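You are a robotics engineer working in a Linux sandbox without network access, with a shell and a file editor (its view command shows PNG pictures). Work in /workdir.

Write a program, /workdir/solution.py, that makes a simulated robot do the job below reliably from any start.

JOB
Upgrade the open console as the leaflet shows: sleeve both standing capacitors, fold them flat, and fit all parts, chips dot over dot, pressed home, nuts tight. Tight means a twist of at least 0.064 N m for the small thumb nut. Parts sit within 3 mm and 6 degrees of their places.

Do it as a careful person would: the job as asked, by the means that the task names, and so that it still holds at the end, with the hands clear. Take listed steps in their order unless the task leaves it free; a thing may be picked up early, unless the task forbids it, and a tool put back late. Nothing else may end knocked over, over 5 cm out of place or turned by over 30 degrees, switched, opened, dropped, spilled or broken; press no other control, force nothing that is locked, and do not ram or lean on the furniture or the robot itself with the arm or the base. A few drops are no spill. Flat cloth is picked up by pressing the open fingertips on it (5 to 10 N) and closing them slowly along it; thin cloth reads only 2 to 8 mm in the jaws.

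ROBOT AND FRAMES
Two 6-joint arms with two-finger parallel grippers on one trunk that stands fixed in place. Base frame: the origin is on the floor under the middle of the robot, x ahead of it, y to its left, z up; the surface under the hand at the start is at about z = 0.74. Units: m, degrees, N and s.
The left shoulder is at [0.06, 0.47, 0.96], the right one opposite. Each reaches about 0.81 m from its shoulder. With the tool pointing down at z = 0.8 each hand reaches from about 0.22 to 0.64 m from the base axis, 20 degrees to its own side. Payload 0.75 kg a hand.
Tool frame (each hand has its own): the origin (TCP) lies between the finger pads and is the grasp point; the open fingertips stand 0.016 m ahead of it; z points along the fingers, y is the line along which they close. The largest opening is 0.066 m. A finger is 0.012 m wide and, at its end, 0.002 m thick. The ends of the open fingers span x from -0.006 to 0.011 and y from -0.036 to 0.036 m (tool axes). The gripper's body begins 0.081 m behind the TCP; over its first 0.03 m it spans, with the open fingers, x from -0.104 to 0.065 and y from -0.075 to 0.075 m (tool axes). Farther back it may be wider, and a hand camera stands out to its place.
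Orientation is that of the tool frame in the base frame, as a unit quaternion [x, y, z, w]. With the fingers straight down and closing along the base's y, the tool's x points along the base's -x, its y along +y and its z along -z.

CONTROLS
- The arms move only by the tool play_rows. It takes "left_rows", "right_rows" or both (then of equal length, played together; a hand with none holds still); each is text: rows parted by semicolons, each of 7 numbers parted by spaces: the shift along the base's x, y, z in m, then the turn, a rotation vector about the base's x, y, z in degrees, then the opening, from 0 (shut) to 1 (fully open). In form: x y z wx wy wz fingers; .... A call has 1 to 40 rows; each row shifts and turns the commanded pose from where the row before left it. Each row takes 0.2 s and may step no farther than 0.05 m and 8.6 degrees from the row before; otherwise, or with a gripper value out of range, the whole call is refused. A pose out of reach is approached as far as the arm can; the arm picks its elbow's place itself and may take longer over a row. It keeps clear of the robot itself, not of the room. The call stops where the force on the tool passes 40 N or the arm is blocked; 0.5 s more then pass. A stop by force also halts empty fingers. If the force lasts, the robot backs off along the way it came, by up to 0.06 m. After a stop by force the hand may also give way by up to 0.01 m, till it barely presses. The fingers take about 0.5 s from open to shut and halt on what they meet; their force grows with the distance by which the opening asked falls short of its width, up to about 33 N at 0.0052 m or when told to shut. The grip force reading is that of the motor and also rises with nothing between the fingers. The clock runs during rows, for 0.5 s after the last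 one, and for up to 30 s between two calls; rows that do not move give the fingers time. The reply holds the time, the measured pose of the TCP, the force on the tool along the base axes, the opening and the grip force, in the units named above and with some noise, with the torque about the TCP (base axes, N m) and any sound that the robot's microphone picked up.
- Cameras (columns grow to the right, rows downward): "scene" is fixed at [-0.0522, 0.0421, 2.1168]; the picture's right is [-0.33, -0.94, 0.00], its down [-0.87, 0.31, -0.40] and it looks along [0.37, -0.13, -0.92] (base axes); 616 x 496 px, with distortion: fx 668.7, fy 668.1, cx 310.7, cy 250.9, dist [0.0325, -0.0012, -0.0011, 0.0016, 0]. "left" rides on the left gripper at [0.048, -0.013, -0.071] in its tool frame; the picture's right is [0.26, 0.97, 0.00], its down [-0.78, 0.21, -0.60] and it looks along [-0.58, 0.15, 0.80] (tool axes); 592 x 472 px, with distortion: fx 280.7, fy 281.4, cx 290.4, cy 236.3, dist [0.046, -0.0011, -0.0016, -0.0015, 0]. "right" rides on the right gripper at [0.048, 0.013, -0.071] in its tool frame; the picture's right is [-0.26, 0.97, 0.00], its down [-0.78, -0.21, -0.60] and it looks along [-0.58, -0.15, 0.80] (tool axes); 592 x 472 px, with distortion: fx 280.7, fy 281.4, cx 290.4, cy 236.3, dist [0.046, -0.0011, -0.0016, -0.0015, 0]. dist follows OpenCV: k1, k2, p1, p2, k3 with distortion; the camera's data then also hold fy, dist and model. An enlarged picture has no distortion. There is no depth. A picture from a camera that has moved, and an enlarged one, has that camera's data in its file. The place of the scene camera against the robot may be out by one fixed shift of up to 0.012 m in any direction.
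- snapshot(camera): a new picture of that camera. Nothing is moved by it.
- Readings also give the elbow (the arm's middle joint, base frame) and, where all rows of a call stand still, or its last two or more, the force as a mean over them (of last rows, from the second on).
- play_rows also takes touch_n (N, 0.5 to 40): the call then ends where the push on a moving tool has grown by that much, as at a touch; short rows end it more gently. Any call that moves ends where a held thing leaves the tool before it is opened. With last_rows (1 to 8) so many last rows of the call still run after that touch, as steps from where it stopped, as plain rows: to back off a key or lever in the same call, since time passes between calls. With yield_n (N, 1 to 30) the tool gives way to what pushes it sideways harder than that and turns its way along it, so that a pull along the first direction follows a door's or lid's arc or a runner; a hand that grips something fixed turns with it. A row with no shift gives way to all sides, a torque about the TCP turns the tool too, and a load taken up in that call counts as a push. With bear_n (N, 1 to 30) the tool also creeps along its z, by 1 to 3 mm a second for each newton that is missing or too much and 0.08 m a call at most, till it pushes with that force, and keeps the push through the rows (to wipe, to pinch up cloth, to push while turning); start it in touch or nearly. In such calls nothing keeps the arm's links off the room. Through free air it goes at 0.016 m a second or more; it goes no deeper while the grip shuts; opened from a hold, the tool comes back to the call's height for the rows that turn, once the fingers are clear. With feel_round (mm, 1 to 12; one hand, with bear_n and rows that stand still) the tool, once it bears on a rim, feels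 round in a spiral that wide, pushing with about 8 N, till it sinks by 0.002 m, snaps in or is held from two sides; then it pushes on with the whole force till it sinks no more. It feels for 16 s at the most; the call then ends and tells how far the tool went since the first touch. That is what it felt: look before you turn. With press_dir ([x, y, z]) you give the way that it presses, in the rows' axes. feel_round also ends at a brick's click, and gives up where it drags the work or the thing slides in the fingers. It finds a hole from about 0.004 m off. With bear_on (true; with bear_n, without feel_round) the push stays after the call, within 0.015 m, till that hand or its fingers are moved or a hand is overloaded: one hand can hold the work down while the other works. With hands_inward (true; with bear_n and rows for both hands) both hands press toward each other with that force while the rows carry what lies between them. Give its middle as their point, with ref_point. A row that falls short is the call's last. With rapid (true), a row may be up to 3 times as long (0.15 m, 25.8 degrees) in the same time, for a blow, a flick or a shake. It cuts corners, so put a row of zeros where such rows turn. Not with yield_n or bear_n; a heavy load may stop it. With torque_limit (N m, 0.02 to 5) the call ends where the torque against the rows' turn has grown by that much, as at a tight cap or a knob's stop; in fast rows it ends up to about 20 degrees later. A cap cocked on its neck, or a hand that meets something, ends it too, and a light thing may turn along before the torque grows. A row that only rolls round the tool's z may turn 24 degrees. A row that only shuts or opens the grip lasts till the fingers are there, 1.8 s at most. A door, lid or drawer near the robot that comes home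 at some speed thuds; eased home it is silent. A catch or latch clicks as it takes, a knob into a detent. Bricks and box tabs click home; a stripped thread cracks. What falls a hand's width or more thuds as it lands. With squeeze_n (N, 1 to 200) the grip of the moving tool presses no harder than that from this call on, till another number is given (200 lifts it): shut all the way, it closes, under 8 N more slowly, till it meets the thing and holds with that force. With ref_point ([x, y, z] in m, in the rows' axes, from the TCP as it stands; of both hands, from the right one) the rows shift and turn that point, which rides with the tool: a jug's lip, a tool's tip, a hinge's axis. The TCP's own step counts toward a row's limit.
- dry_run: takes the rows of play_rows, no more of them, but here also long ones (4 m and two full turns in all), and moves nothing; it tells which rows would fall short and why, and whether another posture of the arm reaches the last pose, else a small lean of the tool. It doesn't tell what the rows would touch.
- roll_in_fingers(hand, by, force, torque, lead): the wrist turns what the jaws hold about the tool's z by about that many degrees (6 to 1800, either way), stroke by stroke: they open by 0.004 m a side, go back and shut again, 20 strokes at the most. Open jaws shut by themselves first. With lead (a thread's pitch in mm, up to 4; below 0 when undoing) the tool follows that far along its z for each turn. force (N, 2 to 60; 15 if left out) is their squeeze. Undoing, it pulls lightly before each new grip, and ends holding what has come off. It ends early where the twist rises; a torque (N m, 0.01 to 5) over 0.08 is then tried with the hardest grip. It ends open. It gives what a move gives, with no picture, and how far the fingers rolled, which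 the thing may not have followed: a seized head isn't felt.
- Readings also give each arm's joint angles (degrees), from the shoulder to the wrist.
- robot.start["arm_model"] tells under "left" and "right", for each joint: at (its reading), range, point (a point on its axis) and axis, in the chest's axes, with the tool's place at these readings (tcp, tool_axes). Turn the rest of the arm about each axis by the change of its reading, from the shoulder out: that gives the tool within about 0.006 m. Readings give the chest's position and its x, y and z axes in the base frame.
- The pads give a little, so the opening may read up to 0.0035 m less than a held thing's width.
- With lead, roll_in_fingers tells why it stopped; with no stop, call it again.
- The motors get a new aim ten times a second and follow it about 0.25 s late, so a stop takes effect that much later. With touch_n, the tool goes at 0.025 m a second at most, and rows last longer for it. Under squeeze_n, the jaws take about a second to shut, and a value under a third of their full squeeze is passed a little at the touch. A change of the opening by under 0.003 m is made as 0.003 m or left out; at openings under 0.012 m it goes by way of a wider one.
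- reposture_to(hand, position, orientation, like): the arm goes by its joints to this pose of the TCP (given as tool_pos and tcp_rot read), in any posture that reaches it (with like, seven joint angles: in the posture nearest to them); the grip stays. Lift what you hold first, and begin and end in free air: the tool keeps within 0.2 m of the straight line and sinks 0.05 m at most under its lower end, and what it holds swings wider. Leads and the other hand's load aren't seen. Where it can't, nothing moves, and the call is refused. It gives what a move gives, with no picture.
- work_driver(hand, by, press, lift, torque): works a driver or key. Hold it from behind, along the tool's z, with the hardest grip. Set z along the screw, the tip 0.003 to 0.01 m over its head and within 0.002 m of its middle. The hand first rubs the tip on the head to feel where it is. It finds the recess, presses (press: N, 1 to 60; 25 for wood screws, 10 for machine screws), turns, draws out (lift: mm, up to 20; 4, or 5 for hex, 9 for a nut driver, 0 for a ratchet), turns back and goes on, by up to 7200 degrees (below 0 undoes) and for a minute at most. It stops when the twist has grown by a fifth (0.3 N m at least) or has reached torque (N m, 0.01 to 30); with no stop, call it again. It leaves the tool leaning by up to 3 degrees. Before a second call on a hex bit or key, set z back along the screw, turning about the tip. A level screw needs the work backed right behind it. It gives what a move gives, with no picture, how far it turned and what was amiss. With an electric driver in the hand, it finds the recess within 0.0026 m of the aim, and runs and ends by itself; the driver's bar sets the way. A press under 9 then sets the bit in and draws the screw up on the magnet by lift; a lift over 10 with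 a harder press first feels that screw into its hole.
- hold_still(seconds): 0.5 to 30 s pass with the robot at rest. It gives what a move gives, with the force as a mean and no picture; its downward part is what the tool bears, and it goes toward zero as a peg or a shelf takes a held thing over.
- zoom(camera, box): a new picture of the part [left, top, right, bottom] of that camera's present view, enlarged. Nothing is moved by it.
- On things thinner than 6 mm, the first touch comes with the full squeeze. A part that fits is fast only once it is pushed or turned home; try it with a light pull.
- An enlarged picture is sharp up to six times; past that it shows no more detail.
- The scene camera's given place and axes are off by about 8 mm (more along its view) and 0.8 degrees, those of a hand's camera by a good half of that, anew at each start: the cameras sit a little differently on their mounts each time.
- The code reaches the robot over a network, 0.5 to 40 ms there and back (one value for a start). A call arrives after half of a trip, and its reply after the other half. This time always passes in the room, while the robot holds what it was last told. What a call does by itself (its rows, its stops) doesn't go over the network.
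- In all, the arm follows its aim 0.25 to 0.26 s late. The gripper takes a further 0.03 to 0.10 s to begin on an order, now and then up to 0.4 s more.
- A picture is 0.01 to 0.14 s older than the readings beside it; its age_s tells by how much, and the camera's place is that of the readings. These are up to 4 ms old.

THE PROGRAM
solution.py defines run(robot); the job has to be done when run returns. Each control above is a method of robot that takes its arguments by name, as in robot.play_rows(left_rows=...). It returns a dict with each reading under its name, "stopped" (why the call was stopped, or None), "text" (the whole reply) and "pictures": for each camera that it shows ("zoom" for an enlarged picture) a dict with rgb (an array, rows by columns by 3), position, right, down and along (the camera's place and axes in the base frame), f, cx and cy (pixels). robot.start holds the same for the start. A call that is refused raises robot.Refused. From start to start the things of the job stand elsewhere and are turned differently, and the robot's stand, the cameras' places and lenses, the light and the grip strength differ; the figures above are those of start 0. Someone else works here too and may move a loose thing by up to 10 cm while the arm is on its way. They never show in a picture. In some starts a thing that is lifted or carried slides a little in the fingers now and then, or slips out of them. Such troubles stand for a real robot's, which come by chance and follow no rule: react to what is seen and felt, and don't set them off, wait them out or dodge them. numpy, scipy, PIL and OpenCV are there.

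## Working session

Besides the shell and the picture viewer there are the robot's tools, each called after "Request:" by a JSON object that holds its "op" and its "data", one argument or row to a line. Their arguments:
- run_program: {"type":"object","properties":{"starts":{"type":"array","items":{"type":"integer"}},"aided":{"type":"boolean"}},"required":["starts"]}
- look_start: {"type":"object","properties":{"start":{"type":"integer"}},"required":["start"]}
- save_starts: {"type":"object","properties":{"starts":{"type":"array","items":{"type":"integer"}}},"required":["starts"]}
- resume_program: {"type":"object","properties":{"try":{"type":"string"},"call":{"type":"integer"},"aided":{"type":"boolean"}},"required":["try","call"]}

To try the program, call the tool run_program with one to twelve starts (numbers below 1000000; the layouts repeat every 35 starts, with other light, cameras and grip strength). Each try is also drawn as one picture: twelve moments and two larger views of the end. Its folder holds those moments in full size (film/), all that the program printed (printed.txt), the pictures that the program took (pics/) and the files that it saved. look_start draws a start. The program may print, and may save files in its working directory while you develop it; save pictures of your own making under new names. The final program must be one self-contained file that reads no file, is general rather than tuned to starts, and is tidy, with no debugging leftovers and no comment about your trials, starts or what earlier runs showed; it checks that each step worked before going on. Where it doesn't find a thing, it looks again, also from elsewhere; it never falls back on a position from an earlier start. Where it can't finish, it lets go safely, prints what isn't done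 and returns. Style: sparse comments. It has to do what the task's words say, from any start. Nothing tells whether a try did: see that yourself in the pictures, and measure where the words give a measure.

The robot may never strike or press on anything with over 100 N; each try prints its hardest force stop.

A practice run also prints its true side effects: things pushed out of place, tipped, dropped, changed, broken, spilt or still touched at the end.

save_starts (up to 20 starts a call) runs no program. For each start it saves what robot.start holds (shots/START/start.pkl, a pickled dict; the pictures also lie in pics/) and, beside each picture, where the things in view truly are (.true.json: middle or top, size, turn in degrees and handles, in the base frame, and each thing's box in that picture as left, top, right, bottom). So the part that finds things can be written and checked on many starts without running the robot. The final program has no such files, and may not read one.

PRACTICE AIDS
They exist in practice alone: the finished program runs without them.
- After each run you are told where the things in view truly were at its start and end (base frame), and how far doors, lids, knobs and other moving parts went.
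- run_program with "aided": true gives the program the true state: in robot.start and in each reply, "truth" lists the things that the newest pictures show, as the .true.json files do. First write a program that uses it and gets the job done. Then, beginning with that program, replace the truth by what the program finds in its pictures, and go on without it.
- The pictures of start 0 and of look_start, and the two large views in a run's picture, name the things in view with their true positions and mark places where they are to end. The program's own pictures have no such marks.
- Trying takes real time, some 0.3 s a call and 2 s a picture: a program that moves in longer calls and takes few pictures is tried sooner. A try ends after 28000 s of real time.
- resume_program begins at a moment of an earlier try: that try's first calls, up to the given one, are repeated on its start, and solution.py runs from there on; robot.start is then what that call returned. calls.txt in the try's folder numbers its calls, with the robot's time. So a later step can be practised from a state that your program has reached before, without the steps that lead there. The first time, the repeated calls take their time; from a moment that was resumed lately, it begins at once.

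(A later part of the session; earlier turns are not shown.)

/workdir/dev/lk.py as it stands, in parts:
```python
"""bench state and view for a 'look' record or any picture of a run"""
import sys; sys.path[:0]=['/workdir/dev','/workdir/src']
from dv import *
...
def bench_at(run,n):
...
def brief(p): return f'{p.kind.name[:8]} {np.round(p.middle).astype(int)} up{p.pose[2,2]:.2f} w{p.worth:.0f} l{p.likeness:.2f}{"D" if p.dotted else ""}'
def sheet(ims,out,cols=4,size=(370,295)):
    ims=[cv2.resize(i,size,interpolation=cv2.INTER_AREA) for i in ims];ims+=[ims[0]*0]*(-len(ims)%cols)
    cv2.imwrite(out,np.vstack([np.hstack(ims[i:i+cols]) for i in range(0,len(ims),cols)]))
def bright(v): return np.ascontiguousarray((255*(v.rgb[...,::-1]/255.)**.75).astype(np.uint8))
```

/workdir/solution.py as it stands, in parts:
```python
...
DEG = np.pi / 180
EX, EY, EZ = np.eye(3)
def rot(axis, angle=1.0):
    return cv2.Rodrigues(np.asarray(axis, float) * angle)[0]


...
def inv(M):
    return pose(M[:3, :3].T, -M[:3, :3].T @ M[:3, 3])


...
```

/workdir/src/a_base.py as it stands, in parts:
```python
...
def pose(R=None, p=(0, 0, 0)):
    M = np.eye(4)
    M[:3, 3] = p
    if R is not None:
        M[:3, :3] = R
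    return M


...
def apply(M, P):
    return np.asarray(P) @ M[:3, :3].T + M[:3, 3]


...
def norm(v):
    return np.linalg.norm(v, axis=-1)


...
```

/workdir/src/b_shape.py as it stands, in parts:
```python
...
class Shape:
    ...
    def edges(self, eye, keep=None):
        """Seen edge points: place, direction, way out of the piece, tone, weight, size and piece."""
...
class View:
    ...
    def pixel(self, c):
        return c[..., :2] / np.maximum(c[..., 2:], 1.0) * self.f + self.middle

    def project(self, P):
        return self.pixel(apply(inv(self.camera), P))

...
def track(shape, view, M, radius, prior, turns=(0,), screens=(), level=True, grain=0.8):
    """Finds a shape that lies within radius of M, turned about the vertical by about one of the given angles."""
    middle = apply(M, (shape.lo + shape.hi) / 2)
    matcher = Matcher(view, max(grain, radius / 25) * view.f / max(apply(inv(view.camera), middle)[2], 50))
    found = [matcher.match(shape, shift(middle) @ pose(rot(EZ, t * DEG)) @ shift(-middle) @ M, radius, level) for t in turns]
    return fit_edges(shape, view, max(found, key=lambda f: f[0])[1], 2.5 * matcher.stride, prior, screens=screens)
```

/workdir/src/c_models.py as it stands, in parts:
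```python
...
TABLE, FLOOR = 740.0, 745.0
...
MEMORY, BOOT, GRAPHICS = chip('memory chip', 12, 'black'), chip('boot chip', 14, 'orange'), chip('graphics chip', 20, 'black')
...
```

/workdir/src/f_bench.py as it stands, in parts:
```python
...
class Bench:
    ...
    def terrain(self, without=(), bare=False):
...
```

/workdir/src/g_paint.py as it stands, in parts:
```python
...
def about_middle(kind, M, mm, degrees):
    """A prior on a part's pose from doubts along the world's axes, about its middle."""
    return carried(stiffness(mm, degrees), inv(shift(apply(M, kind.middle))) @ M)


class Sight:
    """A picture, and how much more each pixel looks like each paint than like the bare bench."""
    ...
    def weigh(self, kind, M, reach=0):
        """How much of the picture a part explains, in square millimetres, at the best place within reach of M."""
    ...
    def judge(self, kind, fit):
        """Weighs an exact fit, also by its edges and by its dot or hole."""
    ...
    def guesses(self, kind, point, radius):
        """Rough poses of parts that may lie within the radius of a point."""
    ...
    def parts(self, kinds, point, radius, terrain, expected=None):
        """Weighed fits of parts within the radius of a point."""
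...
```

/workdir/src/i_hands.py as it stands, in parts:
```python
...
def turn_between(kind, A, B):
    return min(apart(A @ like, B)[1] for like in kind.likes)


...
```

View /tmp/a.png

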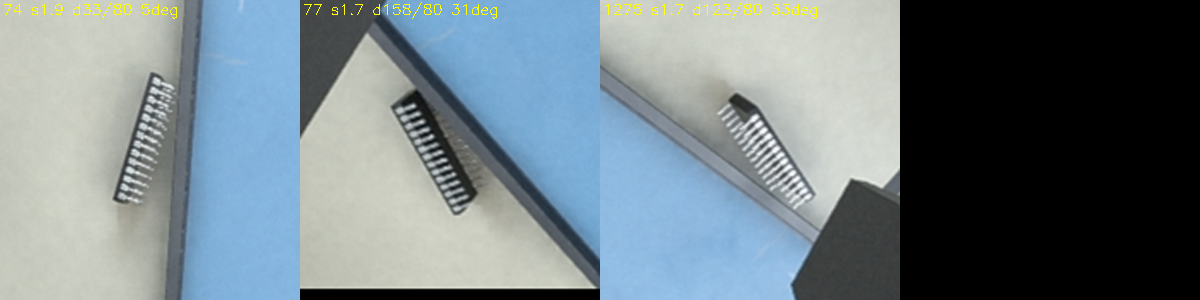

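View /tmp/m.png

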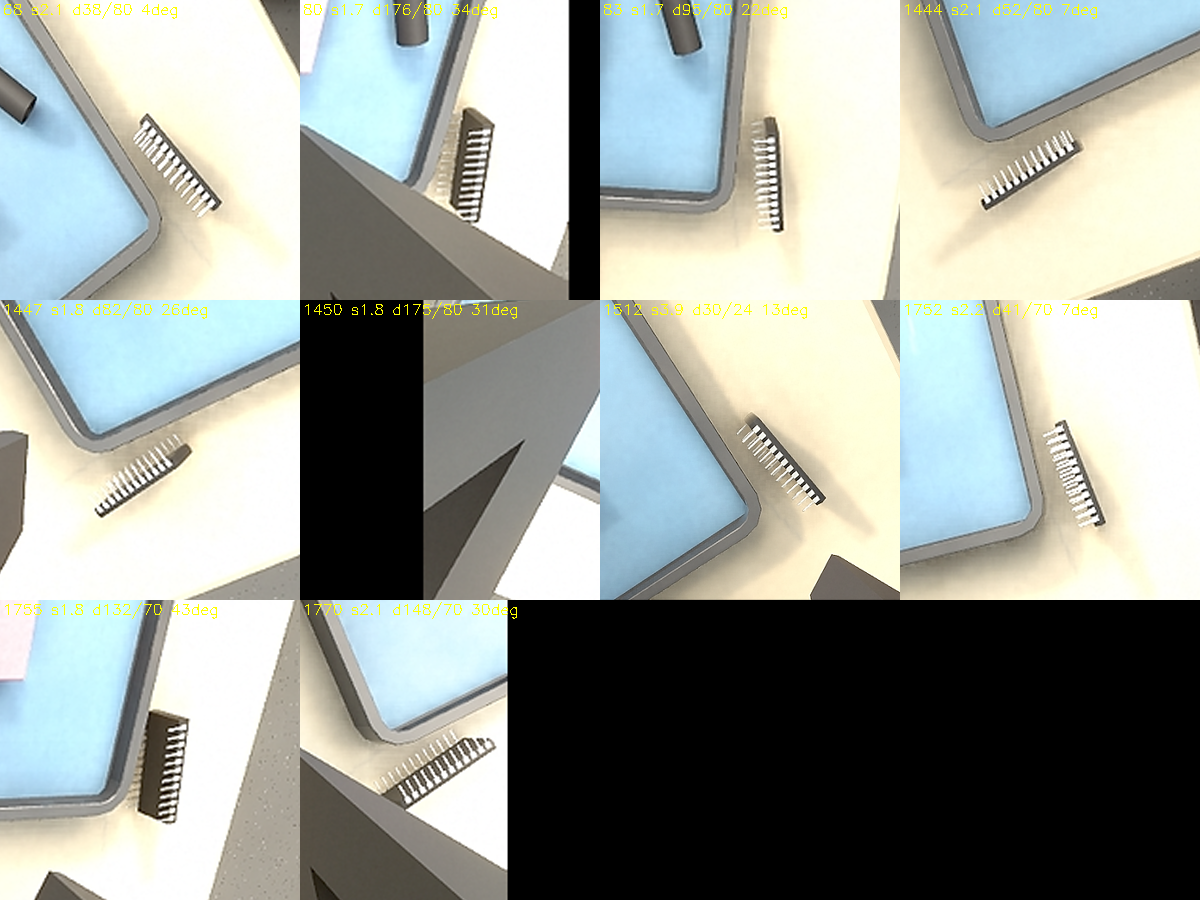

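```bash
cd /workdir && cat src/g_paint.py
```

```text
from f_bench import *


# ---------------------------------------------------------------- telling the parts from the bench

# Colours are red over green, blue over green and brightness, all as logarithms.
PAINTS = {
    'black': [((-0.07, 0.1), (-0.1, 0.09), (0, 4.72)), ((-0.4, 0.15), (-0.2, 0.3), (0, 4.1))],
    'hole': [((-0.1, 0.4), (-0.9, 0.1), (0, 4.8))],
    'white': [((-0.1, 0.1), (-0.1, 0.14), (5.25, 9))], 'grey': [((-0.06, 0.07), (-0.08, 0.08), (4.85, 9))],
    'gold': [((0.02, 0.45), (-2, -0.33), (3.6, 9)), ((-0.05, 0.2), (-0.4, -0.12), (5.45, 9))],
    'orange': [((0.25, 0.9), (-1.2, -0.15), (4.6, 9))], 'purple': [((0.05, 0.7), (0.2, 1.1), (4.2, 9))],
    'green': [((-2, -0.25), (-0.45, -0.04), (4.2, 9))], 'yellow': [((-0.03, 0.3), (-2, -0.3), (4.8, 9))],
    'red': [((0.6, 2), (-0.3, 0.2), (4.2, 9))], 'print': [((-0.07, 0.1), (-0.1, 0.09), (0, 9))], 'any': [],
    'dot': [((-0.1, 0.15), (-0.2, 0.14), (5.15, 9))]}
# For each ground: its colour, how much darker a shadow makes it, and how well it tells the light.
GROUNDS = {'blue': ((-0.29, 0.19, 5.15), 0.55, 1), 'beige': ((0.05, -0.14, 5.3), 0.3, 0.5), 'slate': ((0, 0.02, 4.62), 0.1, 0.1),
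           'pink': ((0.33, 0.1, 5.3), 0.5, 0.02), 'rim': ((0, 0.02, 4.5), 2, 0.001), 'green': ((-0.95, -0.26, 4.7), 0.5, 0.03)}
STAT = []  #dev
EDGE_BONUS = 4
OUTLINE, MOTLEY = len(PAINTS) + 1, len(GROUNDS) + 1


def paint_map(shape, view, M):
    """The paints that the view shows of a shape, numbered from one, and the pixel where that map starts."""
    eye, u = apply(inv(M), view.camera[:3, 3]), view.project(apply(M, corners(shape.lo, shape.hi)))
    size = np.array(view.blocked.shape[::-1])
    corner = np.clip(u.min(0), 0, size - 1).astype(int)
    canvas = np.zeros((np.clip(u.max(0) + 2, corner + 1, size).astype(int) - corner)[::-1], np.uint8)
    pieces = [p for p in shape.pieces if p.paint and (not p.flat or (eye - p.middle)[p.axis] * p.facing > 0)]
    for p in sorted(pieces, key=lambda p: 1 if p.flat else -norm(p.middle - eye)):
        view.fill(canvas, M, p.points, list(PAINTS).index(p.paint) + 1, corner)
    return canvas, corner


@functools.cache
def stencils(kind, lie, grain):
    """For each heading, where the main paints and the outline of a lying part are, seen from above."""
    size = 2 * int(kind.radius / grain) + 3
    above = View({'rgb': np.zeros((size, size, 3)), 'f': 1e4 / grain, 'cx': size // 2, 'cy': size // 2},
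                 pose(rot(EX, np.pi), 1e4 * EZ))
    out = []
    for turn in np.arange(0, 360 if kind is JACK else 180, 180 if kind.round and abs(kind.lies[lie][2, 2]) > 0.9 else 12) * DEG:
        canvas = np.zeros((size, size), np.uint8)
        seen, (x, y) = paint_map(kind.sketch, above, pose(rot(EZ, turn)) @ kind.lies[lie])
        canvas[y:y + len(seen), x:x + seen.shape[1]] = seen
        masks = {k: np.float32(canvas == k) for k in range(1, OUTLINE) if np.sum(canvas == k) > 0.025 * np.count_nonzero(canvas)}
        if 1 in masks:
            masks[OUTLINE] = np.float32(canvas > 0) - cv2.erode(np.float32(canvas > 0), cv2.getStructuringElement(cv2.MORPH_CROSS, (3, 3)))
        out.append((turn, masks))
    return out


def settle(kind, M, terrain, lean=True):
    """Poses in which a part may come to rest near M: as it is, on what lies under its middle, or leaning."""
    poses = []
    for _ in range(2):
        middle = apply(M, kind.hull[0].middle)
        d = apply(M, kind.skin) - middle
        ground = np.minimum(terrain.height(middle + d * (1 - 1.5 / np.maximum(norm(d[:, :2]), 1.5))[:, None]), FLOOR + 45)
        if not poses:
            poses = [shift(0, 0, np.median(ground) - middle[2] - d[:, 2].min()) @ M]
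            if np.ptp(ground) == 0 or not lean:
                return poses
        z, a, b = linprog([1, 0, 0], -np.c_[np.ones(len(d)), d[:, :2]], d[:, 2] - ground,
                          bounds=[(None, None), (-0.26, 0.26), (-0.26, 0.26)]).x
        M = shift(*middle[:2], z) @ pose(rot([b, -a, 0])) @ shift(-middle) @ M
    far, turn = apart(M, poses[0])
    return poses + [M] * bool(far > 1.5 or turn > 4 * DEG)


def odds(kind, M):
    """Less than one for a way of lying that is rare for the kind."""
    if kind in (SLEEVE, JACK, NUT) or M[2, 2] > 0.7:
        return 1.0
    return 1.0 if kind in (*CHIPS, SPACER) and M[2, 2] < -0.7 else 0.6


def about_middle(kind, M, mm, degrees):
    """A prior on a part's pose from doubts along the world's axes, about its middle."""
    return carried(stiffness(mm, degrees), inv(shift(apply(M, kind.middle))) @ M)


class Sight:
    """A picture, and how much more each pixel looks like each paint than like the bare bench."""

    def __init__(self, bench, view, point, thorough=True):
        self.view, self.rim_ways = view, bench.tray[:3, :2]
        self.scale = view.f / max(apply(inv(view.camera), point)[2], 50)
        self.small = small = view.shrunk(min(2.2 / self.scale, 0.7))
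        self.grain = view.f / small.f / self.scale
        ground = np.zeros(small.blocked.shape, np.uint8)
        tray, mat = (fit_edges(shape, view, M, 4 * self.scale, stiffness((3, 3, 0.1), (0.02, 0.02, 0.1)), finest=1.5).pose
                     for shape, M in ((TRAY, bench.tray), (MAT_EDGE, bench.mat)))
        layers = [(p, mat, p.paint) for p in (TABLE_TOP, MAT, *MAT_LINES, LEAFLET)]
        layers += [(p, tray, p.paint) for p in (TRAY_FLOOR, TRAY_LABEL, *TRAY.pieces)]
        motley, board = 'motley' if thorough else None, CONSOLE.pieces[2:]
        low = [p for p in board if p.hi[2] < 25 and (p.flat or p.paint)]
        layers += [(p, bench.console, name) for p, name in zip(CONSOLE.pieces, (None, 'green'))]
        layers += [(p, bench.console, motley) for p in low if p.paint != 'gold'] + [(p, bench.console, None) for p in board if p not in low]
        layers += [(CAPACITOR, bench.console @ bench.capacitor(k), None) for k in (0, 1)]
        layers += [(p, part.pose, motley if part.kind is CARD else None) for part in bench.fitted for p in part.kind.hull]
        for p, M, name in layers:
            small.fill(ground, M, p.points, [None, *GROUNDS, 'motley'].index(name))
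        ground[small.blocked > 0] = 0
        red, green, blue = cv2.split(small.rgb.astype(np.float32) + 15)
        colour = np.log([red / green, blue / green, (red + green + blue) / 3])
        strange, dim, light, weight = np.ones(ground.shape, np.float32), np.zeros(ground.shape, np.float32), 0 * colour, 1e-9
        near = np.ones((2 * int(1.7 / self.grain) + 1,) * 2, np.uint8)
        for k, (nominal, shade, trust) in enumerate(GROUNDS.values()):
            here = ground == k + 1
            if np.count_nonzero(here) < 30:
                continue
            pixels = colour[:, here][:, ::5]
            pixels = pixels[:, norm(pixels[:2].T - nominal[:2]) < 0.2 + 0.3 * abs(nominal[0])]
            usual = (np.median(pixels, 1) if pixels.shape[1] > 5 else np.float32(nominal))[:, None, None]
            a, b, c = off = colour - usual
            plain = here & (a * a + b * b < 0.03) & (np.abs(c) < 0.25 + shade)
            plain &= np.abs(c - self._closed(c, plain) + 0.05) < 0.1 + 0.15 * shade
            share = self._spread(plain) + 0.01
            local = np.array([self._spread(v * plain) for v in off]) / share
            a, b, c = off - local
            dim += here * (1 if k == 2 else np.clip((4.95 - usual[2] - local[2]) / 0.5, 0, 0.8) * (k < 2))
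            far = (a * a + b * b) / (0.1 + 0.25 * abs(nominal[0])) ** 2 + np.maximum(np.maximum(c - 0.08, -c - shade), 0) ** 2 / 0.02
            np.minimum(strange, 1 - np.exp(-far), out=strange, where=cv2.dilate(np.uint8(here), near) > 0)
            light += trust * share * (local + (usual - np.float32(nominal)[:, None, None]))
            weight += trust * share
        colour -= light / weight
        np.minimum(strange, 0.8, out=strange, where=ground == MOTLEY)
        self.open = cv2.erode(np.uint8(ground > 0), near[:3, :3], borderValue=0).astype(np.float32)
        self.evidence = np.zeros((OUTLINE + 1,) + ground.shape, np.float32)
        clear = self.open * (ground != MOTLEY) * (cv2.morphologyEx(ground, cv2.MORPH_GRADIENT, np.pad(near, 1, 'edge')) == 0)
        self.matchers = Matcher(small, 1, 0), Matcher(small, 3, 0)
        self.rewards = np.array([clear * (6 + 3 * dim), 7 * clear]), np.array([clear * (3 + 0.5 * dim), 1.4 * clear])
        self.evidence[OUTLINE] = clear * dim * (self.matchers[0].maps[1].max(0) / 64 - 1)
        self.gains = np.zeros_like(self.evidence)
        for k, looks in enumerate(PAINTS.values()):
            far = [sum(np.square((c - c.clip(*within)) / soft) for c, within, soft in zip(colour, look, (0.09, 0.09, 0.2)))
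                   for look in looks]
            like = np.exp(-np.min(far, 0, initial=20)) if looks else 0.8 - 0.3 * strange
            self.evidence[k + 1] = (strange * (1.25 * like - 0.25) + (1 - strange) * (0.88 * like - 1)) * self.open
            self.gains[k + 1] = self.evidence[k + 1] * (1 - 0.4 * dim) - self.open * (0.25 - 0.2 * dim)
        self.gains[1 + list(PAINTS).index('dot')] *= 4

    def _closed(self, image, valid):
        """The image with dark patches of a part's size filled in."""
        window = np.ones((int(10 / self.grain) | 1,) * 2, np.uint8)
        small = cv2.morphologyEx(np.where(valid, cv2.blur(image, (3, 3)), -9)[::4, ::4], cv2.MORPH_OPEN, window[:3, :3])
        small = cv2.dilate(small, window)
        return cv2.resize(cv2.erode(np.where(small > -9, small, 9), window), image.shape[::-1], interpolation=cv2.INTER_NEAREST)

    def _spread(self, image):
        small = cv2.resize(np.float32(image), None, fx=1 / 8, fy=1 / 8, interpolation=cv2.INTER_AREA)
        return cv2.resize(cv2.GaussianBlur(small, (0, 0), 2 / self.grain), image.shape[::-1])

    def weigh(self, kind, M, reach=0):
        """How much of the picture a part explains, in square millimetres, at the best place within reach of M."""
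        view, (h, w), middle = self.small, self.open.shape, apply(M, kind.middle)
        seen, corner = paint_map(kind.sketch, view, M)
        local = inv(view.camera) @ M
        P, along, out, tone, weight, _, _ = kind.sketch.edges(inv(local)[:3, 3])
        _, u, n = project_edges(view, local, P, along, out)
        ticks = np.unique(np.round(np.linspace(-reach, reach, min(2 * reach + 1, 9)) / self.grain)).astype(np.int32)

        def at(x, y):
            x, y = np.clip(np.int32(x) + ticks[:, None], 0, w - 1), np.clip(np.int32(y) + ticks[:, None], 0, h - 1)
            return (x + w * y[:, None]).reshape(len(ticks) ** 2, -1)

        rows, columns = np.nonzero(seen)
        skip = 1 + len(rows) // 500 * (reach > 0)
        rows, columns = rows[::skip], columns[::skip]
        cells, area = at(columns + corner[0], rows + corner[1]), skip * (apply(inv(view.camera), middle)[2] / view.f) ** 2
        worth = area * self.gains.take(cells + h * w * np.int32(seen[rows, columns])).sum(1)
        inner = sample(np.pad(seen, 1), (u + n * 2 / self.grain - corner + 1)[None])[0] > 0
        marks = at(*np.round(u).T)
        matcher = self.matchers[reach > 3]
        y, x = (v // int(matcher.stride) for v in np.divmod(marks, w))
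        support = matcher.maps[tone + 1, matcher.way(n), y, x] / 255
        reward, toll = (v.take(marks + h * w * np.int32(inner)) for v in self.rewards)
        worth += (support * reward - toll) @ weight * kind.sketch.step
        k = np.argmax(worth)
        step = ticks[[k % len(ticks), k // len(ticks)]]
        worth = min(worth[k], worth[k] * odds(kind, M))
        return Part(kind, shift(view.on_level(view.project(middle) + step, middle[2]) - middle) @ M, worth,
                    area * self.open.take(cells[k]).sum() + 20)

    def judge(self, kind, fit):
        """Weighs an exact fit, also by its edges and by its dot or hole."""
        part = self.weigh(kind, fit.pose)
        mark = mark_shows(self.view, kind, fit.pose)
        part.worth = (part.worth + EDGE_BONUS * odds(kind, fit.pose) * max(fit.score - 0.5, 0) * fit.seen) * (0.6 if mark is False else 1)
        part.dotted = bool(mark)
        part.score = fit.score  #dev
        size = kind.shape.hi - kind.shape.lo
        length = fit.pose[:3, np.argmax(size)]
        if not mark and np.abs(length @ self.rim_ways).max() > 0.985:
            # The shadow of the tray's rim goes on beyond the ends, but a part does not.
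            part.worth -= max(0, *[self.weigh(kind, shift(side * size.max() * length) @ fit.pose, 1).worth for side in (-1, 1)])
        return part

    def polish(self, kind, M, tilt=3):
        return self.judge(kind, fit_edges(kind.shape, self.view, M, 2 * self.scale, about_middle(kind, M, (3, 3, 1), (tilt, tilt, 6))))

    def trace(self, part, terrain):
        """Weighed fits of a part that is expected near a known pose."""
        kind, fits = part.kind, []
        for M in (part.pose, *settle(kind, part.pose, terrain)):
            M = track(kind.shape, self.view, M, 9, about_middle(kind, M, (3, 3, 1.5), (4, 4, 6)), range(-16, 17, 8), grain=0.5).pose
            fits += [self.polish(kind, N) for N in (M, settle(kind, M, terrain)[-1])]
        return [max(fits, key=lambda f: f.worth)]

    def guesses(self, kind, point, radius):
        """Rough poses of parts that may lie within the radius of a point."""
        grain = max(1.2, kind.radius / 14)
        n, margin = int(radius / grain), int(kind.radius / grain) + 1
        steps = np.arange(-n - margin, n + margin + 1) * grain
        grid = np.stack(np.meshgrid(point[0] + steps, point[1] - steps, [point[2] + 6]), -1)[:, :, 0]
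        u, inner = self.small.project(grid), grid[margin:-margin, margin:-margin]
        maps = functools.cache(lambda k: sample(cv2.blur(self.evidence[k], (3, 3)), u) * np.float32(self.small.free(u, 0)))
        for lie, rest in enumerate(kind.lies):
            turns, masks = zip(*stencils(kind, lie, grain))
            area = sum(mask.sum() for k, mask in masks[0].items() if k != OUTLINE)
            if sum(np.sum(maps(k) > 0.3) for k in masks[0]) < 0.12 * area:
                continue
            sums = np.array([sum(cv2.matchTemplate(maps(k), mask, cv2.TM_CCORR) for k, mask in m.items() if maps(k).any())
                             for m in masks])
            best = sums.max(0)
            for _ in range(5):
                i, j = np.unravel_index(np.argmax(best), best.shape)
                if best[i, j] < 0.08 * area:
                    break
                yield Part(kind, pose(rot(EZ, turns[np.argmax(sums[:, i, j])]), inner[i, j]) @ rest, best[i, j] * grain ** 2)
                cv2.circle(best, (int(j), int(i)), int(max(0.8 * kind.radius, 9) / grain), 0, -1)

    def parts(self, kinds, point, radius, terrain, expected=None):
        """Weighed fits of parts within the radius of a point."""
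        fits, eye = [], self.view.camera[:3, 3]
        for guess in strongest([g for kind in kinds for g in self.guesses(kind, point, radius)], 0.1, 36):
            kind = guess.kind
            for turn in (0, 180)[:2 if len(kind.likes) == 1 and kind is not JACK else 1]:
                M = settle(kind, turned(kind, guess.pose, turn), terrain, False)[0]
                middle, top = apply(M, kind.middle), apply(M, kind.outer)[:, 2].max()
                above = 0.5 * (middle[2] + top) - point[2] - 6
                fits.append(self.weigh(kind, shift((eye - middle) * [1, 1, 0] * above / (eye[2] - middle[2])) @ M, 7))
        better = []
        for fit in strongest([f for f in fits if f.likeness > -0.2], 0.0, 8):
            kind = fit.kind
            fit = max([self.weigh(kind, turned(kind, fit.pose, turn), 3) for turn in (-7, 0, 7)], key=lambda f: f.worth)
            if fit.likeness > -0.1:
                better += [self.weigh(kind, M, 2) for M in settle(kind, fit.pose, terrain)]
        fits = [self.polish(fit.kind, fit.pose) for fit in strongest([f for f in better if f.likeness > 0.02], 0.0, 5)]
        fits += self.trace(expected, terrain) if expected else []
        return [f for f in fits if f.likeness > 0.1 and f.worth > 30 and in_view(self.view, f) > 0.5]


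def in_view(view, part):
    return view.free(view.project(apply(part.pose, part.kind.skin))).mean()


def mark_shows(view, kind, M):
    """Whether a chip's dot, or the bore of a standing nut or spacer, is where M has it; None where the view can't tell."""
    eye = apply(inv(M), view.camera[:3, 3])
    marks = [p for p in kind.shape.pieces if p.paint in ('dot', 'hole') and angle(eye, p.facing * EZ) < (62 if p.tone > 0 else 45) * DEG]
    if not marks or kind not in (*CHIPS, NUT, SPACER):
        return None
    ring = spin(2, np.arange(12) * 30 * DEG) @ EX
    u = view.project(apply(M, marks[0].middle + np.array([(0.8 if kind in CHIPS else 1.4) * ring, 3.4 * ring])))
    if not view.free(u[0]).all():
        return None
    inside, outside = sample(view.soft(0.7), u)[..., 2 if kind in CHIPS else 0] + 10
    STAT.append((kind.name, np.sort(inside)[2] / np.median(outside), np.sort(outside)[2] / np.median(outside), np.sort(inside)[2] / np.sort(outside)[1]))  #dev
    return bool(np.sort(inside)[2] > 1.2 * np.median(outside) if kind in CHIPS else np.sort(inside)[2] < 0.85 * np.sort(outside)[1])


def turned(kind, M, degrees):
    middle = apply(M, kind.hull[0].middle)
    return shift(middle) @ pose(rot(EZ, degrees * DEG)) @ shift(-middle) @ M


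def strongest(fits, share, most):
    """Leaves out the fits that have many better ones, or a far better one, in their place."""
    worth, radius = np.array([f.worth for f in fits]), np.array([f.kind.radius for f in fits])
    middles = np.array([f.middle[:2] for f in fits])
    rivals = [worth[(norm(middles - at) < 0.5 * radius) & (worth > f.worth)] for f, at in zip(fits, middles)]
    return [f for f, better in zip(fits, rivals) if len(better) < most and f.worth > share * better.max(initial=0) - 300 * (share == 0)]


def overlap(a, b):
    """The share of the smaller of two lying parts that the other covers, seen from above."""
    A, B = (cv2.convexHull(apply(p.pose, p.kind.outer)[:, :2].astype(np.float32)) for p in (a, b))
    return cv2.intersectConvexConvex(A, B)[0] / min(cv2.contourArea(A), cv2.contourArea(B))


def share_out(fits, wanted):
    """The fits that best make up the wanted kinds, with no two in one place."""
    places = []
    for fit in sorted(fits, key=lambda f: -f.worth):
        place = next((p for p in places if overlap(p[0], fit) > 0.35), None)
        places.append([fit]) if place is None else place.append(fit)
    table = [[next((f for f in place if f.kind is kind), None) for kind in wanted] for place in places]
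    worth = np.array([[f.worth if f else 0 for f in row] for row in table]).reshape(len(places), len(wanted))
    return [table[i][j] for i, j in zip(*linear_sum_assignment(-worth)) if table[i][j]]
```

```bash
cd /workdir && sed -n 1,175p src/c_models.py
```

```text
from c_hand import *


# ---------------------------------------------------------------- the console
# Console frame: origin under its middle, x along it towards the A/V socket, y towards the cartridge slot.

PCB, SOCKET_TOP = 20.0, 24.4
CAPACITORS, CAP_PIVOT, CAP_TOP = ((-84, 2), (-52, 2)), 28.0, 52.0
STUDS, STUD_TOP = ((-20, -4), (70, -4)), 38.8
CAPACITOR = rod(0, 0, 6, (39.5 - CAP_PIVOT, CAP_TOP - CAP_PIVOT), weight=0.5)
LEAD = rod(0, 0, 2, (0, 60 - CAP_PIVOT))


def socket(x, y, pins, length, foot, top):
    rings = [rod(x + (i - (pins - 1) / 2) * 2.54, y + s * 7.62, 1.9, top, 1, 'gold', weight=0.6)
             for i in range(pins) for s in (-1, 1)]
    return [box(span(x, length), span(y, 20), (foot, top - 0.1), -1, 'black', corner=0.5),
            box(span(x, length - 8), span(y, 8), (top, top), 1, 'green'),
            rod(x - length / 2 + 2, y, 2.7, top, 1, 'white')] + rings


def outline(xs, ys, width=0.9):
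    return ([box(span(x, width), ys, (PCB, PCB), 1, weight=0.5) for x in xs]
            + [box(xs, span(y, width), (PCB, PCB), 1, weight=0.5) for y in ys])


def console_pieces():
    pieces = [box(261, 171.5, (2, 17.5), -1, corner=8, weight=0.3),
              box(249, 158.5, (PCB, PCB), 1, corner=4, weight=0.4)]
    for x, y, pins, length in ((-84, -56, 12, 33), (-30, -56, 12, 33), (28, -56, 14, 38), (25, -4, 20, 53)):
        pieces += socket(x, y, pins, length, PCB, SOCKET_TOP)
    pieces += [box(span(88, 52.7), span(-57.3, 14), (22.6, 24.3), -1, weight=0.5),
               box(span(104, 14), span(40, 48), (PCB, 27.1), 1, corner=0.5),
               box(span(104, 5.4), span(40, 36.4), (27.1, 27.1), -1),
               box(span(24, 55.6), span(56, 8.7), (PCB, 34.8), -1, corner=0.5),
               box(span(-102, 26.6), span(42, 50.6), (PCB, 41.7), 0, corner=1, weight=0.6),
               box(span(-102, 25.4), span(42, 49.5), (41.8, 41.8), -1, corner=1, weight=0.6),
               box(span(-52, 14.2), span(58, 8.2), (22.6, 22.6), 1),
               box(span(-52, 9.9), span(58, 4.2), (22.8, 32.7), -1),
               box(span(-52, 10), span(59.6, 1), (32.7, 38.5), 0, weight=0.3),
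               rod(76, 64, 9.7, (PCB, 33.2), -1), rod(-110, -8, 6.5, (PCB, 41.2)),
               box(span(-111, 11), span(-28.7, 3.8), (PCB, 32.5), corner=2, weight=0.3)]
    pieces += [rod(x, y, 3.5, (PCB, STUD_TOP), weight=0.4) for x, y in STUDS]
    pieces += [rod(x, y, 4.5, (22.3, 26.7), -1) for x, y in ((-76.1, 68.2), (-28.1, 70.2), (69.9, 36.2))]
    pieces += [box(span(24 + (i - 7.5) * 3, 1.55), span(56 + s * 1.8, 2), (34.9, 34.9), 1, weight=0.6)
               for i in range(16) for s in (-1, 1)]
    pieces += [box(span(x, 6), span(-72.1, 2.3), (21.8, 21.8), 1, corner=0.8) for x in (-106, -57, -2, 54)]
    pieces += [box(span(x, w), span(y, h), (21.9, 21.9), 1, weight=0.6) for x, y, w, h in (
        (-52.3, 25.9, 37, 5.8), (28.3, 29.9, 42.8, 5.8), (104.1, -11.3, 5.9, 23.6),
        (-84, -17.3, 5.8, 23.6), (-52, -17.3, 5.8, 23.6))]
    pieces += outline((-29.8, 80), (-25.25, 17)) + outline((-90.4, -77.6), (-35.3, 5))
    pieces += outline((-58.2, -45.6), (-35.3, 5))
    pieces += [box(span(x, w), 150, (PCB, PCB), 1, weight=0.5) for x, w in ((-122.6, 2.9), (123, 3.6))]
    pieces += [box(238, span(y, 2.9), (PCB, PCB), 1, weight=0.5) for y in (-77.6, 77.6)]
    return pieces


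# ---------------------------------------------------------------- the tray
# Tray frame: origin on its floor, in the middle.

TABLE, FLOOR = 740.0, 745.0
PADS = ((-25, 280, 20, 36), (-25, 200, 20, 36), (-95, 300, 20, 40), (35, -205, 20, 56), (-35, -235, 20, 60),
        (60, -305, 52, 18), (65, 295, 49, 25))
PEGS = ((-95, 230), (-95, 185))


TRAY_FLOOR, TRAY_LABEL = box(296, 716, (0, 0), 0, 'blue'), box(span(-137, 14), 67, (0, 0))
TABLE_TOP, MAT = box((-198, 215), 1040, (-5, -5), 0, 'beige'), box((-180.5, 216), 437, (-5, -5), -1, 'slate')
MAT_LINES = [box(span(-174.3, 1), 420, (-5, -5))] + [box((-170, 158), span(y, 1), (-5, -5)) for y in (-212.3, 212.3)]
LEAFLET = box((163, 300), (-280, 280), (-5, 10))


def tray_pieces():
    return ([box(span(s * 147.5, 4.6), 716, (-5, 6), -1, 'rim') for s in (-1, 1)]
            + [box(296, span(s * 357.5, 4.6), (-5, 6), -1, 'rim') for s in (-1, 1)]
            + [box(span(x, a), span(y, b), (0, 8), 1, 'pink', weight=2) for x, y, a, b in PADS]
            + [rod(x, y, 5.4, (0, 9), -1, 'rim') for x, y in PEGS])


# ---------------------------------------------------------------- the parts
# Each part's frame lies at the middle of its foot, with the console's axes once it is fitted.

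PAD_POINTS = np.array([[x, 0, z] for x in np.arange(-0.8, 8, 1.4) for z in np.arange(15.5, 9, -1.0)])
TIP_MIDDLE = np.array([3.4, 0, TIP])
DEPTHS = np.array([-2.4, -1.6, -0.8, 0, 0.8, 1.6, 2.4, 3.2, 4.2, 5.5, 7.5, 10])


class Grip:
    """Two opposite sides by which a part can be held: the axis across them and the box that they bound."""

    def __init__(self, axis, sides, cost=0.0, fits=True, slide=(0,), tip=TIP_MIDDLE):
        self.axis, self.lo, self.hi, self.cost, self.fits = axis, sides.lo, sides.hi, cost, fits
        self.slide, self.tip, self.width = slide, np.array(tip), (sides.hi - sides.lo)[axis]

    def holds(self):
        """For each way of coming in, tool poses in the part's frame and how poorly each holds."""
        across, middle, size = np.eye(3)[self.axis], (self.lo + self.hi) / 2, self.hi - self.lo
        others = [i for i in range(3) if i != self.axis]
        longer = np.eye(3)[max(others, key=lambda i: size[i])]
        for flip in (1, -1):
            for a in np.arange(48) * 7.5 * DEG:
                ahead = rot(across, a) @ np.eye(3)[others[1]]
                R = np.c_[np.cross(flip * across, ahead), flip * across, ahead]
                to_edge = np.min(size / 2 / (np.abs(ahead) + 1e-9))
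                tips = np.array([middle + s * longer + (d - to_edge) * ahead for s in self.slide for d in DEPTHS])
                pads = (PAD_POINTS - self.tip) @ R.T + tips[:, None] - middle
                area = 1.4 * np.clip(np.min((size / 2 - np.abs(pads))[..., others], -1) + 0.5, 0, 1).sum(1)
                poor = np.where(area > 4, 5 / (area + 1e-3), np.inf) + 0.02 * np.abs(np.repeat(self.slide, len(DEPTHS)))
                yield [pose(R, t - R @ self.tip) for t in tips], poor - 0.005 * np.tile(DEPTHS, len(self.slide))


class Kind:
    """What a part looks like, how it can be held, how it rests, and how else it may be propped up."""

    def __init__(self, name, pieces, hull, grips, rests, turns=1, two_ended=False, squeeze=15, props=()):
        self.name, self.shape, self.hull, self.grips, self.squeeze = name, Shape(pieces, 1.0), hull, grips, squeeze
        self.round, self.sketch = turns > 2, Shape([p for p in pieces if p.paint or p.weight > 0.55 or p.weight == 0.25], 1.0 if turns > 2 else 1.5)
        self.outer = np.concatenate([p.points for p in hull])
        self.middle = (self.outer.min(0) + self.outer.max(0)) / 2
        self.radius = norm(self.outer - self.middle).max()
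        self.skin = np.concatenate([p.skin() for p in hull])
        self.lies = [pose(R, -R @ self.middle * [1, 1, 0] - EZ * np.min(self.outer @ R[2])) for R in (*rests, *props)]
        self.rests = self.lies[:len(rests)]
        ends = [np.eye(4)] + [pose(rot(EY, np.pi), 2 * self.middle * EZ)] * two_ended
        self.likes = np.array([E @ pose(rot(EZ, 2 * np.pi * k / turns)) for E in ends for k in range(turns)])
        self._holds = None

    def holds(self):
        """Tool poses by way and place, their costs, and each way's grip."""
        if self._holds is None:
            count = len(DEPTHS) * max(len(g.slide) for g in self.grips)
            G, cost, grips = zip(*[(np.resize(G, (count, 4, 4)), np.resize(poor, count) + g.cost, g)
                                   for g in self.grips for G, poor in g.holds()])
            self._holds = np.array(G), np.array(cost), grips
        return self._holds


UPRIGHT, UPSIDE_DOWN = np.eye(3), rot(EX, np.pi)
ON_SIDES, ON_ENDS = ([rot(axis, s * np.pi / 2) for s in (1, -1)] for axis in (EX, EY))


def chip(name, pins, paint):
    length = pins * 2.54 + 1.6
    places = [((i - (pins - 1) / 2) * 2.54, s) for i in range(pins) for s in (-1, 1)]
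    pieces = [box(length, 14, (4.6, 8), 0 if paint == 'orange' else -1, 'black'),
              box(length - 1, 13, (8.01, 8.01), 0, paint, weight=0),
              box(span(2, 21), 9, (8.02, 8.02), 0, 'print' if paint == 'black' else paint, weight=0),
              rod(3.5 - length / 2, 0, 4.5, 8.1, 1, 'dot', weight=1.5)]
    pieces += [box(length - 2, span(s * 7.4, 0.8), (6.3, 6.3), 0, 'print', weight=0) for s in (-1, 1)]
    pieces += [box(length - 1, (s * 7.8, s * 7.8), (4.5, 6.5), 0, 'print', axis=1, facing=s, weight=0) for s in (-1, 1)]
    pieces += [box(span(x, 1.45), span(s * 7.4, 0.7), (4.5, 6.3), weight=0.25) for x, s in places]
    pieces += [box(span(x, 0.5), span(s * 7.62, 0.25), (0, 4.5), weight=0.08) for x, s in places]
    grips = [Grip(1, box(length, 15.6, (2.5, 8)), slide=(0, -length / 4, length / 4)),
             Grip(0, box(length, 14, (4.6, 8)), 0.1), Grip(2, box(length, 14, (0, 8)), 2, False)]
    return Kind(name, pieces, [box(length, 15.6, (0, 8))], grips, [UPRIGHT, *ON_SIDES, UPSIDE_DOWN])


def card():
    board = box(108, 40, (10.4, 12), 0, 'purple', corner=3)
    pieces = [board, rod(-45, 0, 4.65, 12.05), rod(45, 0, 4.65, 12.05),
              box(span(-28, 11.7), span(15.45, 6.9), (12, 15.3), 1, 'yellow')]
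    pieces += [box(span(x, 7.85), span(13.85, 7.2), (12, 13.3), -1, weight=0.5) for x in (-8.05, 5.95, 19.85)]
    pieces += socket(0, 0, 20, 53, 12, 16.4) + [box(52, 18, (4.4, 10.4), -1, weight=0.2)]
    hull = [board, box(53, 20, (0, 16.4)), box(span(-28, 11.7), span(15.45, 6.9), (12, 15.3))]
    grips = [Grip(1, box(100, 40, (7, 12)), slide=(0, -14, 14)), Grip(1, box(53, 20, (12, 16.4)), 1.0)]
    return Kind('upgrade card', pieces, hull, grips, [UPRIGHT, UPSIDE_DOWN])


def jack():
    body, tongue = box(15.8, 54, (5, 27), -1, 'black', corner=0.5), box(4.5, 36, (0, 5), -1, 'black', weight=0.5)
    pieces, barrels = [body, tongue], []
    for y, paint in ((-17.15, 'yellow'), (0, 'white'), (17.15, 'red')):
        barrels.append(rod(y, 17, 8.15, (9.8, 17.8), 0, 'any', axis=0, weight=0.6))
        pieces += [rod(0, y, 8.9, 27.1, 1, paint), rod(y, 17, 12, (8, 9.8), 1, paint, axis=0, weight=0.6)]
    return Kind('jack block', pieces + barrels, [body, tongue] + barrels, [Grip(1, body)],
```

```bash
cd /workdir && cat > dev/t36.py <<'EOF'
import sys; sys.path[:0]=['/workdir/dev','/workdir/src']
from lk import *
CASES=[('013_start7',BOOT,(616,210),(74,77,1275)),('013_start1',MEMORY,(297,292),(68,83,1444,1447,1512,1752))]
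ims=[]
for run,kind,xy,ns in CASES:
  for n in ns:
    b,view,st=bench_at(run,n);P=np.r_[xy,FLOOR]
    s=Sight(b,view,P);land=b.terrain(bare=True)
    # brute force
    best=[]
    for lie in(1,):
      for h in range(0,360,12):
        M=pose(rot(EZ,h*DEG),(*xy,TABLE))@kind.lies[lie]
        best.append(track(kind.shape,view,M,9,about_middle(kind,M,(3,3,1),(3,3,6)),grain=.5))
    f=max(best,key=lambda f:f.score);p=s.judge(kind,f);w=s.weigh(kind,f.pose)
    print(run,n,'true',brief(p),'score %.2f seen %.0f'%(f.score,f.seen),'weigh',brief(w),'area %.0f'%w.area,'w7',brief(s.weigh(kind,f.pose,7)))
    g=[x for x in s.guesses(kind,P,40) if norm((x.middle-p.middle)[:2])<15]
    print('   guesses',[brief(x)+' %.0f'%(turn_between(kind,x.pose,p.pose)/DEG) for x in g])
    print('   parts',[brief(x) for x in s.parts([kind],P,40,land)])
    im=bright(view);L=inv(view.camera)@f.pose;im2=im.copy()
    for u in view.pixel(apply(L,kind.shape.edges(inv(L)[:3,3])[0])): cv2.circle(im2,tuple((u*16).astype(int)),4,(0,255,255),-1,cv2.LINE_AA,4)
    u=view.project(p.middle);h=30*s.scale;A=np.array([[150/h,0,150-u[0]*150/h],[0,150/h,150-u[1]*150/h]])
    ims.append(cv2.warpAffine(im2,A,(300,300),flags=cv2.INTER_CUBIC))
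sheet(ims,'/tmp/m.png',4,(300,300))
EOF
python3 dev/t36.py; sed -n 175,224p src/c_models.py
```

```text
013_start7 74 true boot chi [618 208 748] up0.08 w122 l0.90 score 0.80 seen 162 weigh boot chi [618 208 748] up0.08 w5 l0.04 area 135 w7 boot chi [625 203 748] up0.08 w0 l0.00
    return Kind('jack block', pieces + barrels, [body, tongue] + barrels, [Grip(1, body)],
                [rot(EY, 39 * DEG), rot(EY, -np.pi / 2), UPSIDE_DOWN], props=[UPRIGHT, rot(EY, 105 * DEG)])


def heat_sink():
    pieces = [box(25.2, 9, (0, 25), -1, 'black'), box(10.65, 5, (25.1, 25.1), -1, weight=0.6)]
    pieces += [box(span((i - 2.5) * 5, 1.05), span(y, 3.5), (0, 25), -1, 'black', weight=0.5 if i % 5 == 0 else 0.15)
               for i in range(6) for y in (-6.25, 6.25)]
    body = box(26, 16, (0, 25))
    return Kind('heat sink', pieces, [body], [Grip(0, body), Grip(1, body, 0.2), Grip(2, body, 1, False)],
                [UPRIGHT, ON_SIDES[0], ON_ENDS[0], UPSIDE_DOWN], 2)


def lid():
    body = box(29.3, 53, (0.2, 10), 0, 'grey')
    pieces = [body] + [rod(0, y, 4.2, 10.05, -1, 'hole') for y in (-14, 14)]
    return Kind('modulator lid', pieces, [box(30.5, 54.5, (0, 10))], [Grip(0, body, slide=(0, -10, 10)), Grip(1, body, 0.2)],
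                [UPRIGHT, ON_SIDES[0], ON_ENDS[0], UPSIDE_DOWN], 2)


def guide():
    body = box(72, 22, (0, 26), 0, 'grey', corner=2)
    pieces = [body, box(66.9, 16.9, (26.05, 26.05), -1, 'any', corner=1), box(57.5, 10.5, (-0.05, -0.05), -1, 'any', facing=-1)]
    return Kind('cartridge guide', pieces, [body], [Grip(1, body, slide=(0, -16, 16)), Grip(2, body, 1, False)],
                [UPRIGHT, ON_SIDES[0], UPSIDE_DOWN], 2)


def tube(name, diameter, bore, length, tone, paint, collar=0.0, slide=(0,), tip=TIP_MIDDLE, **more):
    body = rod(0, 0, diameter, (collar, length), tone, paint)
    solids = [body] + [rod(0, 0, 9.4, (0, collar), tone, paint)] * (collar > 0)
    holes = [rod(0, 0, bore, length + 0.05, -1, 'hole'), rod(0, 0, bore, -0.05, -1, 'hole', facing=-1)]
    grips = [Grip(1, box(4, diameter, (collar, length)), slide=slide, tip=tip),
             Grip(2, box(0.8 * diameter, 0.8 * diameter, (0, length)), 1, False, (0, -2.5, 2.5, -5, 5))]
    rests = [UPRIGHT] * (length < 2 * diameter) + [ON_ENDS[0]] + [UPSIDE_DOWN] * (collar > 0)
    return Kind(name, solids + holes, solids, grips, rests, 24, collar == 0, **more)


MEMORY, BOOT, GRAPHICS = chip('memory chip', 12, 'black'), chip('boot chip', 14, 'orange'), chip('graphics chip', 20, 'black')
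CARD, JACK, SINK, LID, GUIDE = card(), jack(), heat_sink(), lid(), guide()
SLEEVE = tube('sleeve', 8.5, 6.9, 26, 0, 'black', slide=(0, -6, 6), squeeze=5)
SPACER = tube('spacer', 11, 4.6, 11.4, 0, 'white')
NUT = tube('thumb nut', 13, 4.3, 13, 0, 'gold', 3.8, tip=(0, 0, TIP))
CHIPS = (BOOT, MEMORY, GRAPHICS)
KINDS = (SLEEVE, BOOT, MEMORY, SPACER, CARD, NUT, GRAPHICS, LID, SINK, JACK, GUIDE)

STEPS = ([(SLEEVE, (*at, CAP_PIVOT + 2)) for at in CAPACITORS]
         + [(BOOT, (28, -56, 21)), (MEMORY, (-30, -56, 21)), (MEMORY, (-84, -56, 21))]
         + [(SPACER, (*at, 20.6)) for at in STUDS] + [(CARD, (25, -4, 21.3))] + [(NUT, (*at, 33.4)) for at in STUDS]
         + [(GRAPHICS, (25, -4, 34.3)), (LID, (-102, 42, 33.5)), (SINK, (-52, 58, 22.6)),
            (JACK, (104, 40, 20.9)), (GUIDE, (24, 56, PCB))])Traceback (most recent call last):
  File "/workdir/dev/t36.py", line 18, in <module>
    print('   guesses',[brief(x)+' %.0f'%(turn_between(kind,x.pose,p.pose)/DEG) for x in g])
                                          ^^^^^^^^^^^^
NameError: name 'turn_between' is not defined
```

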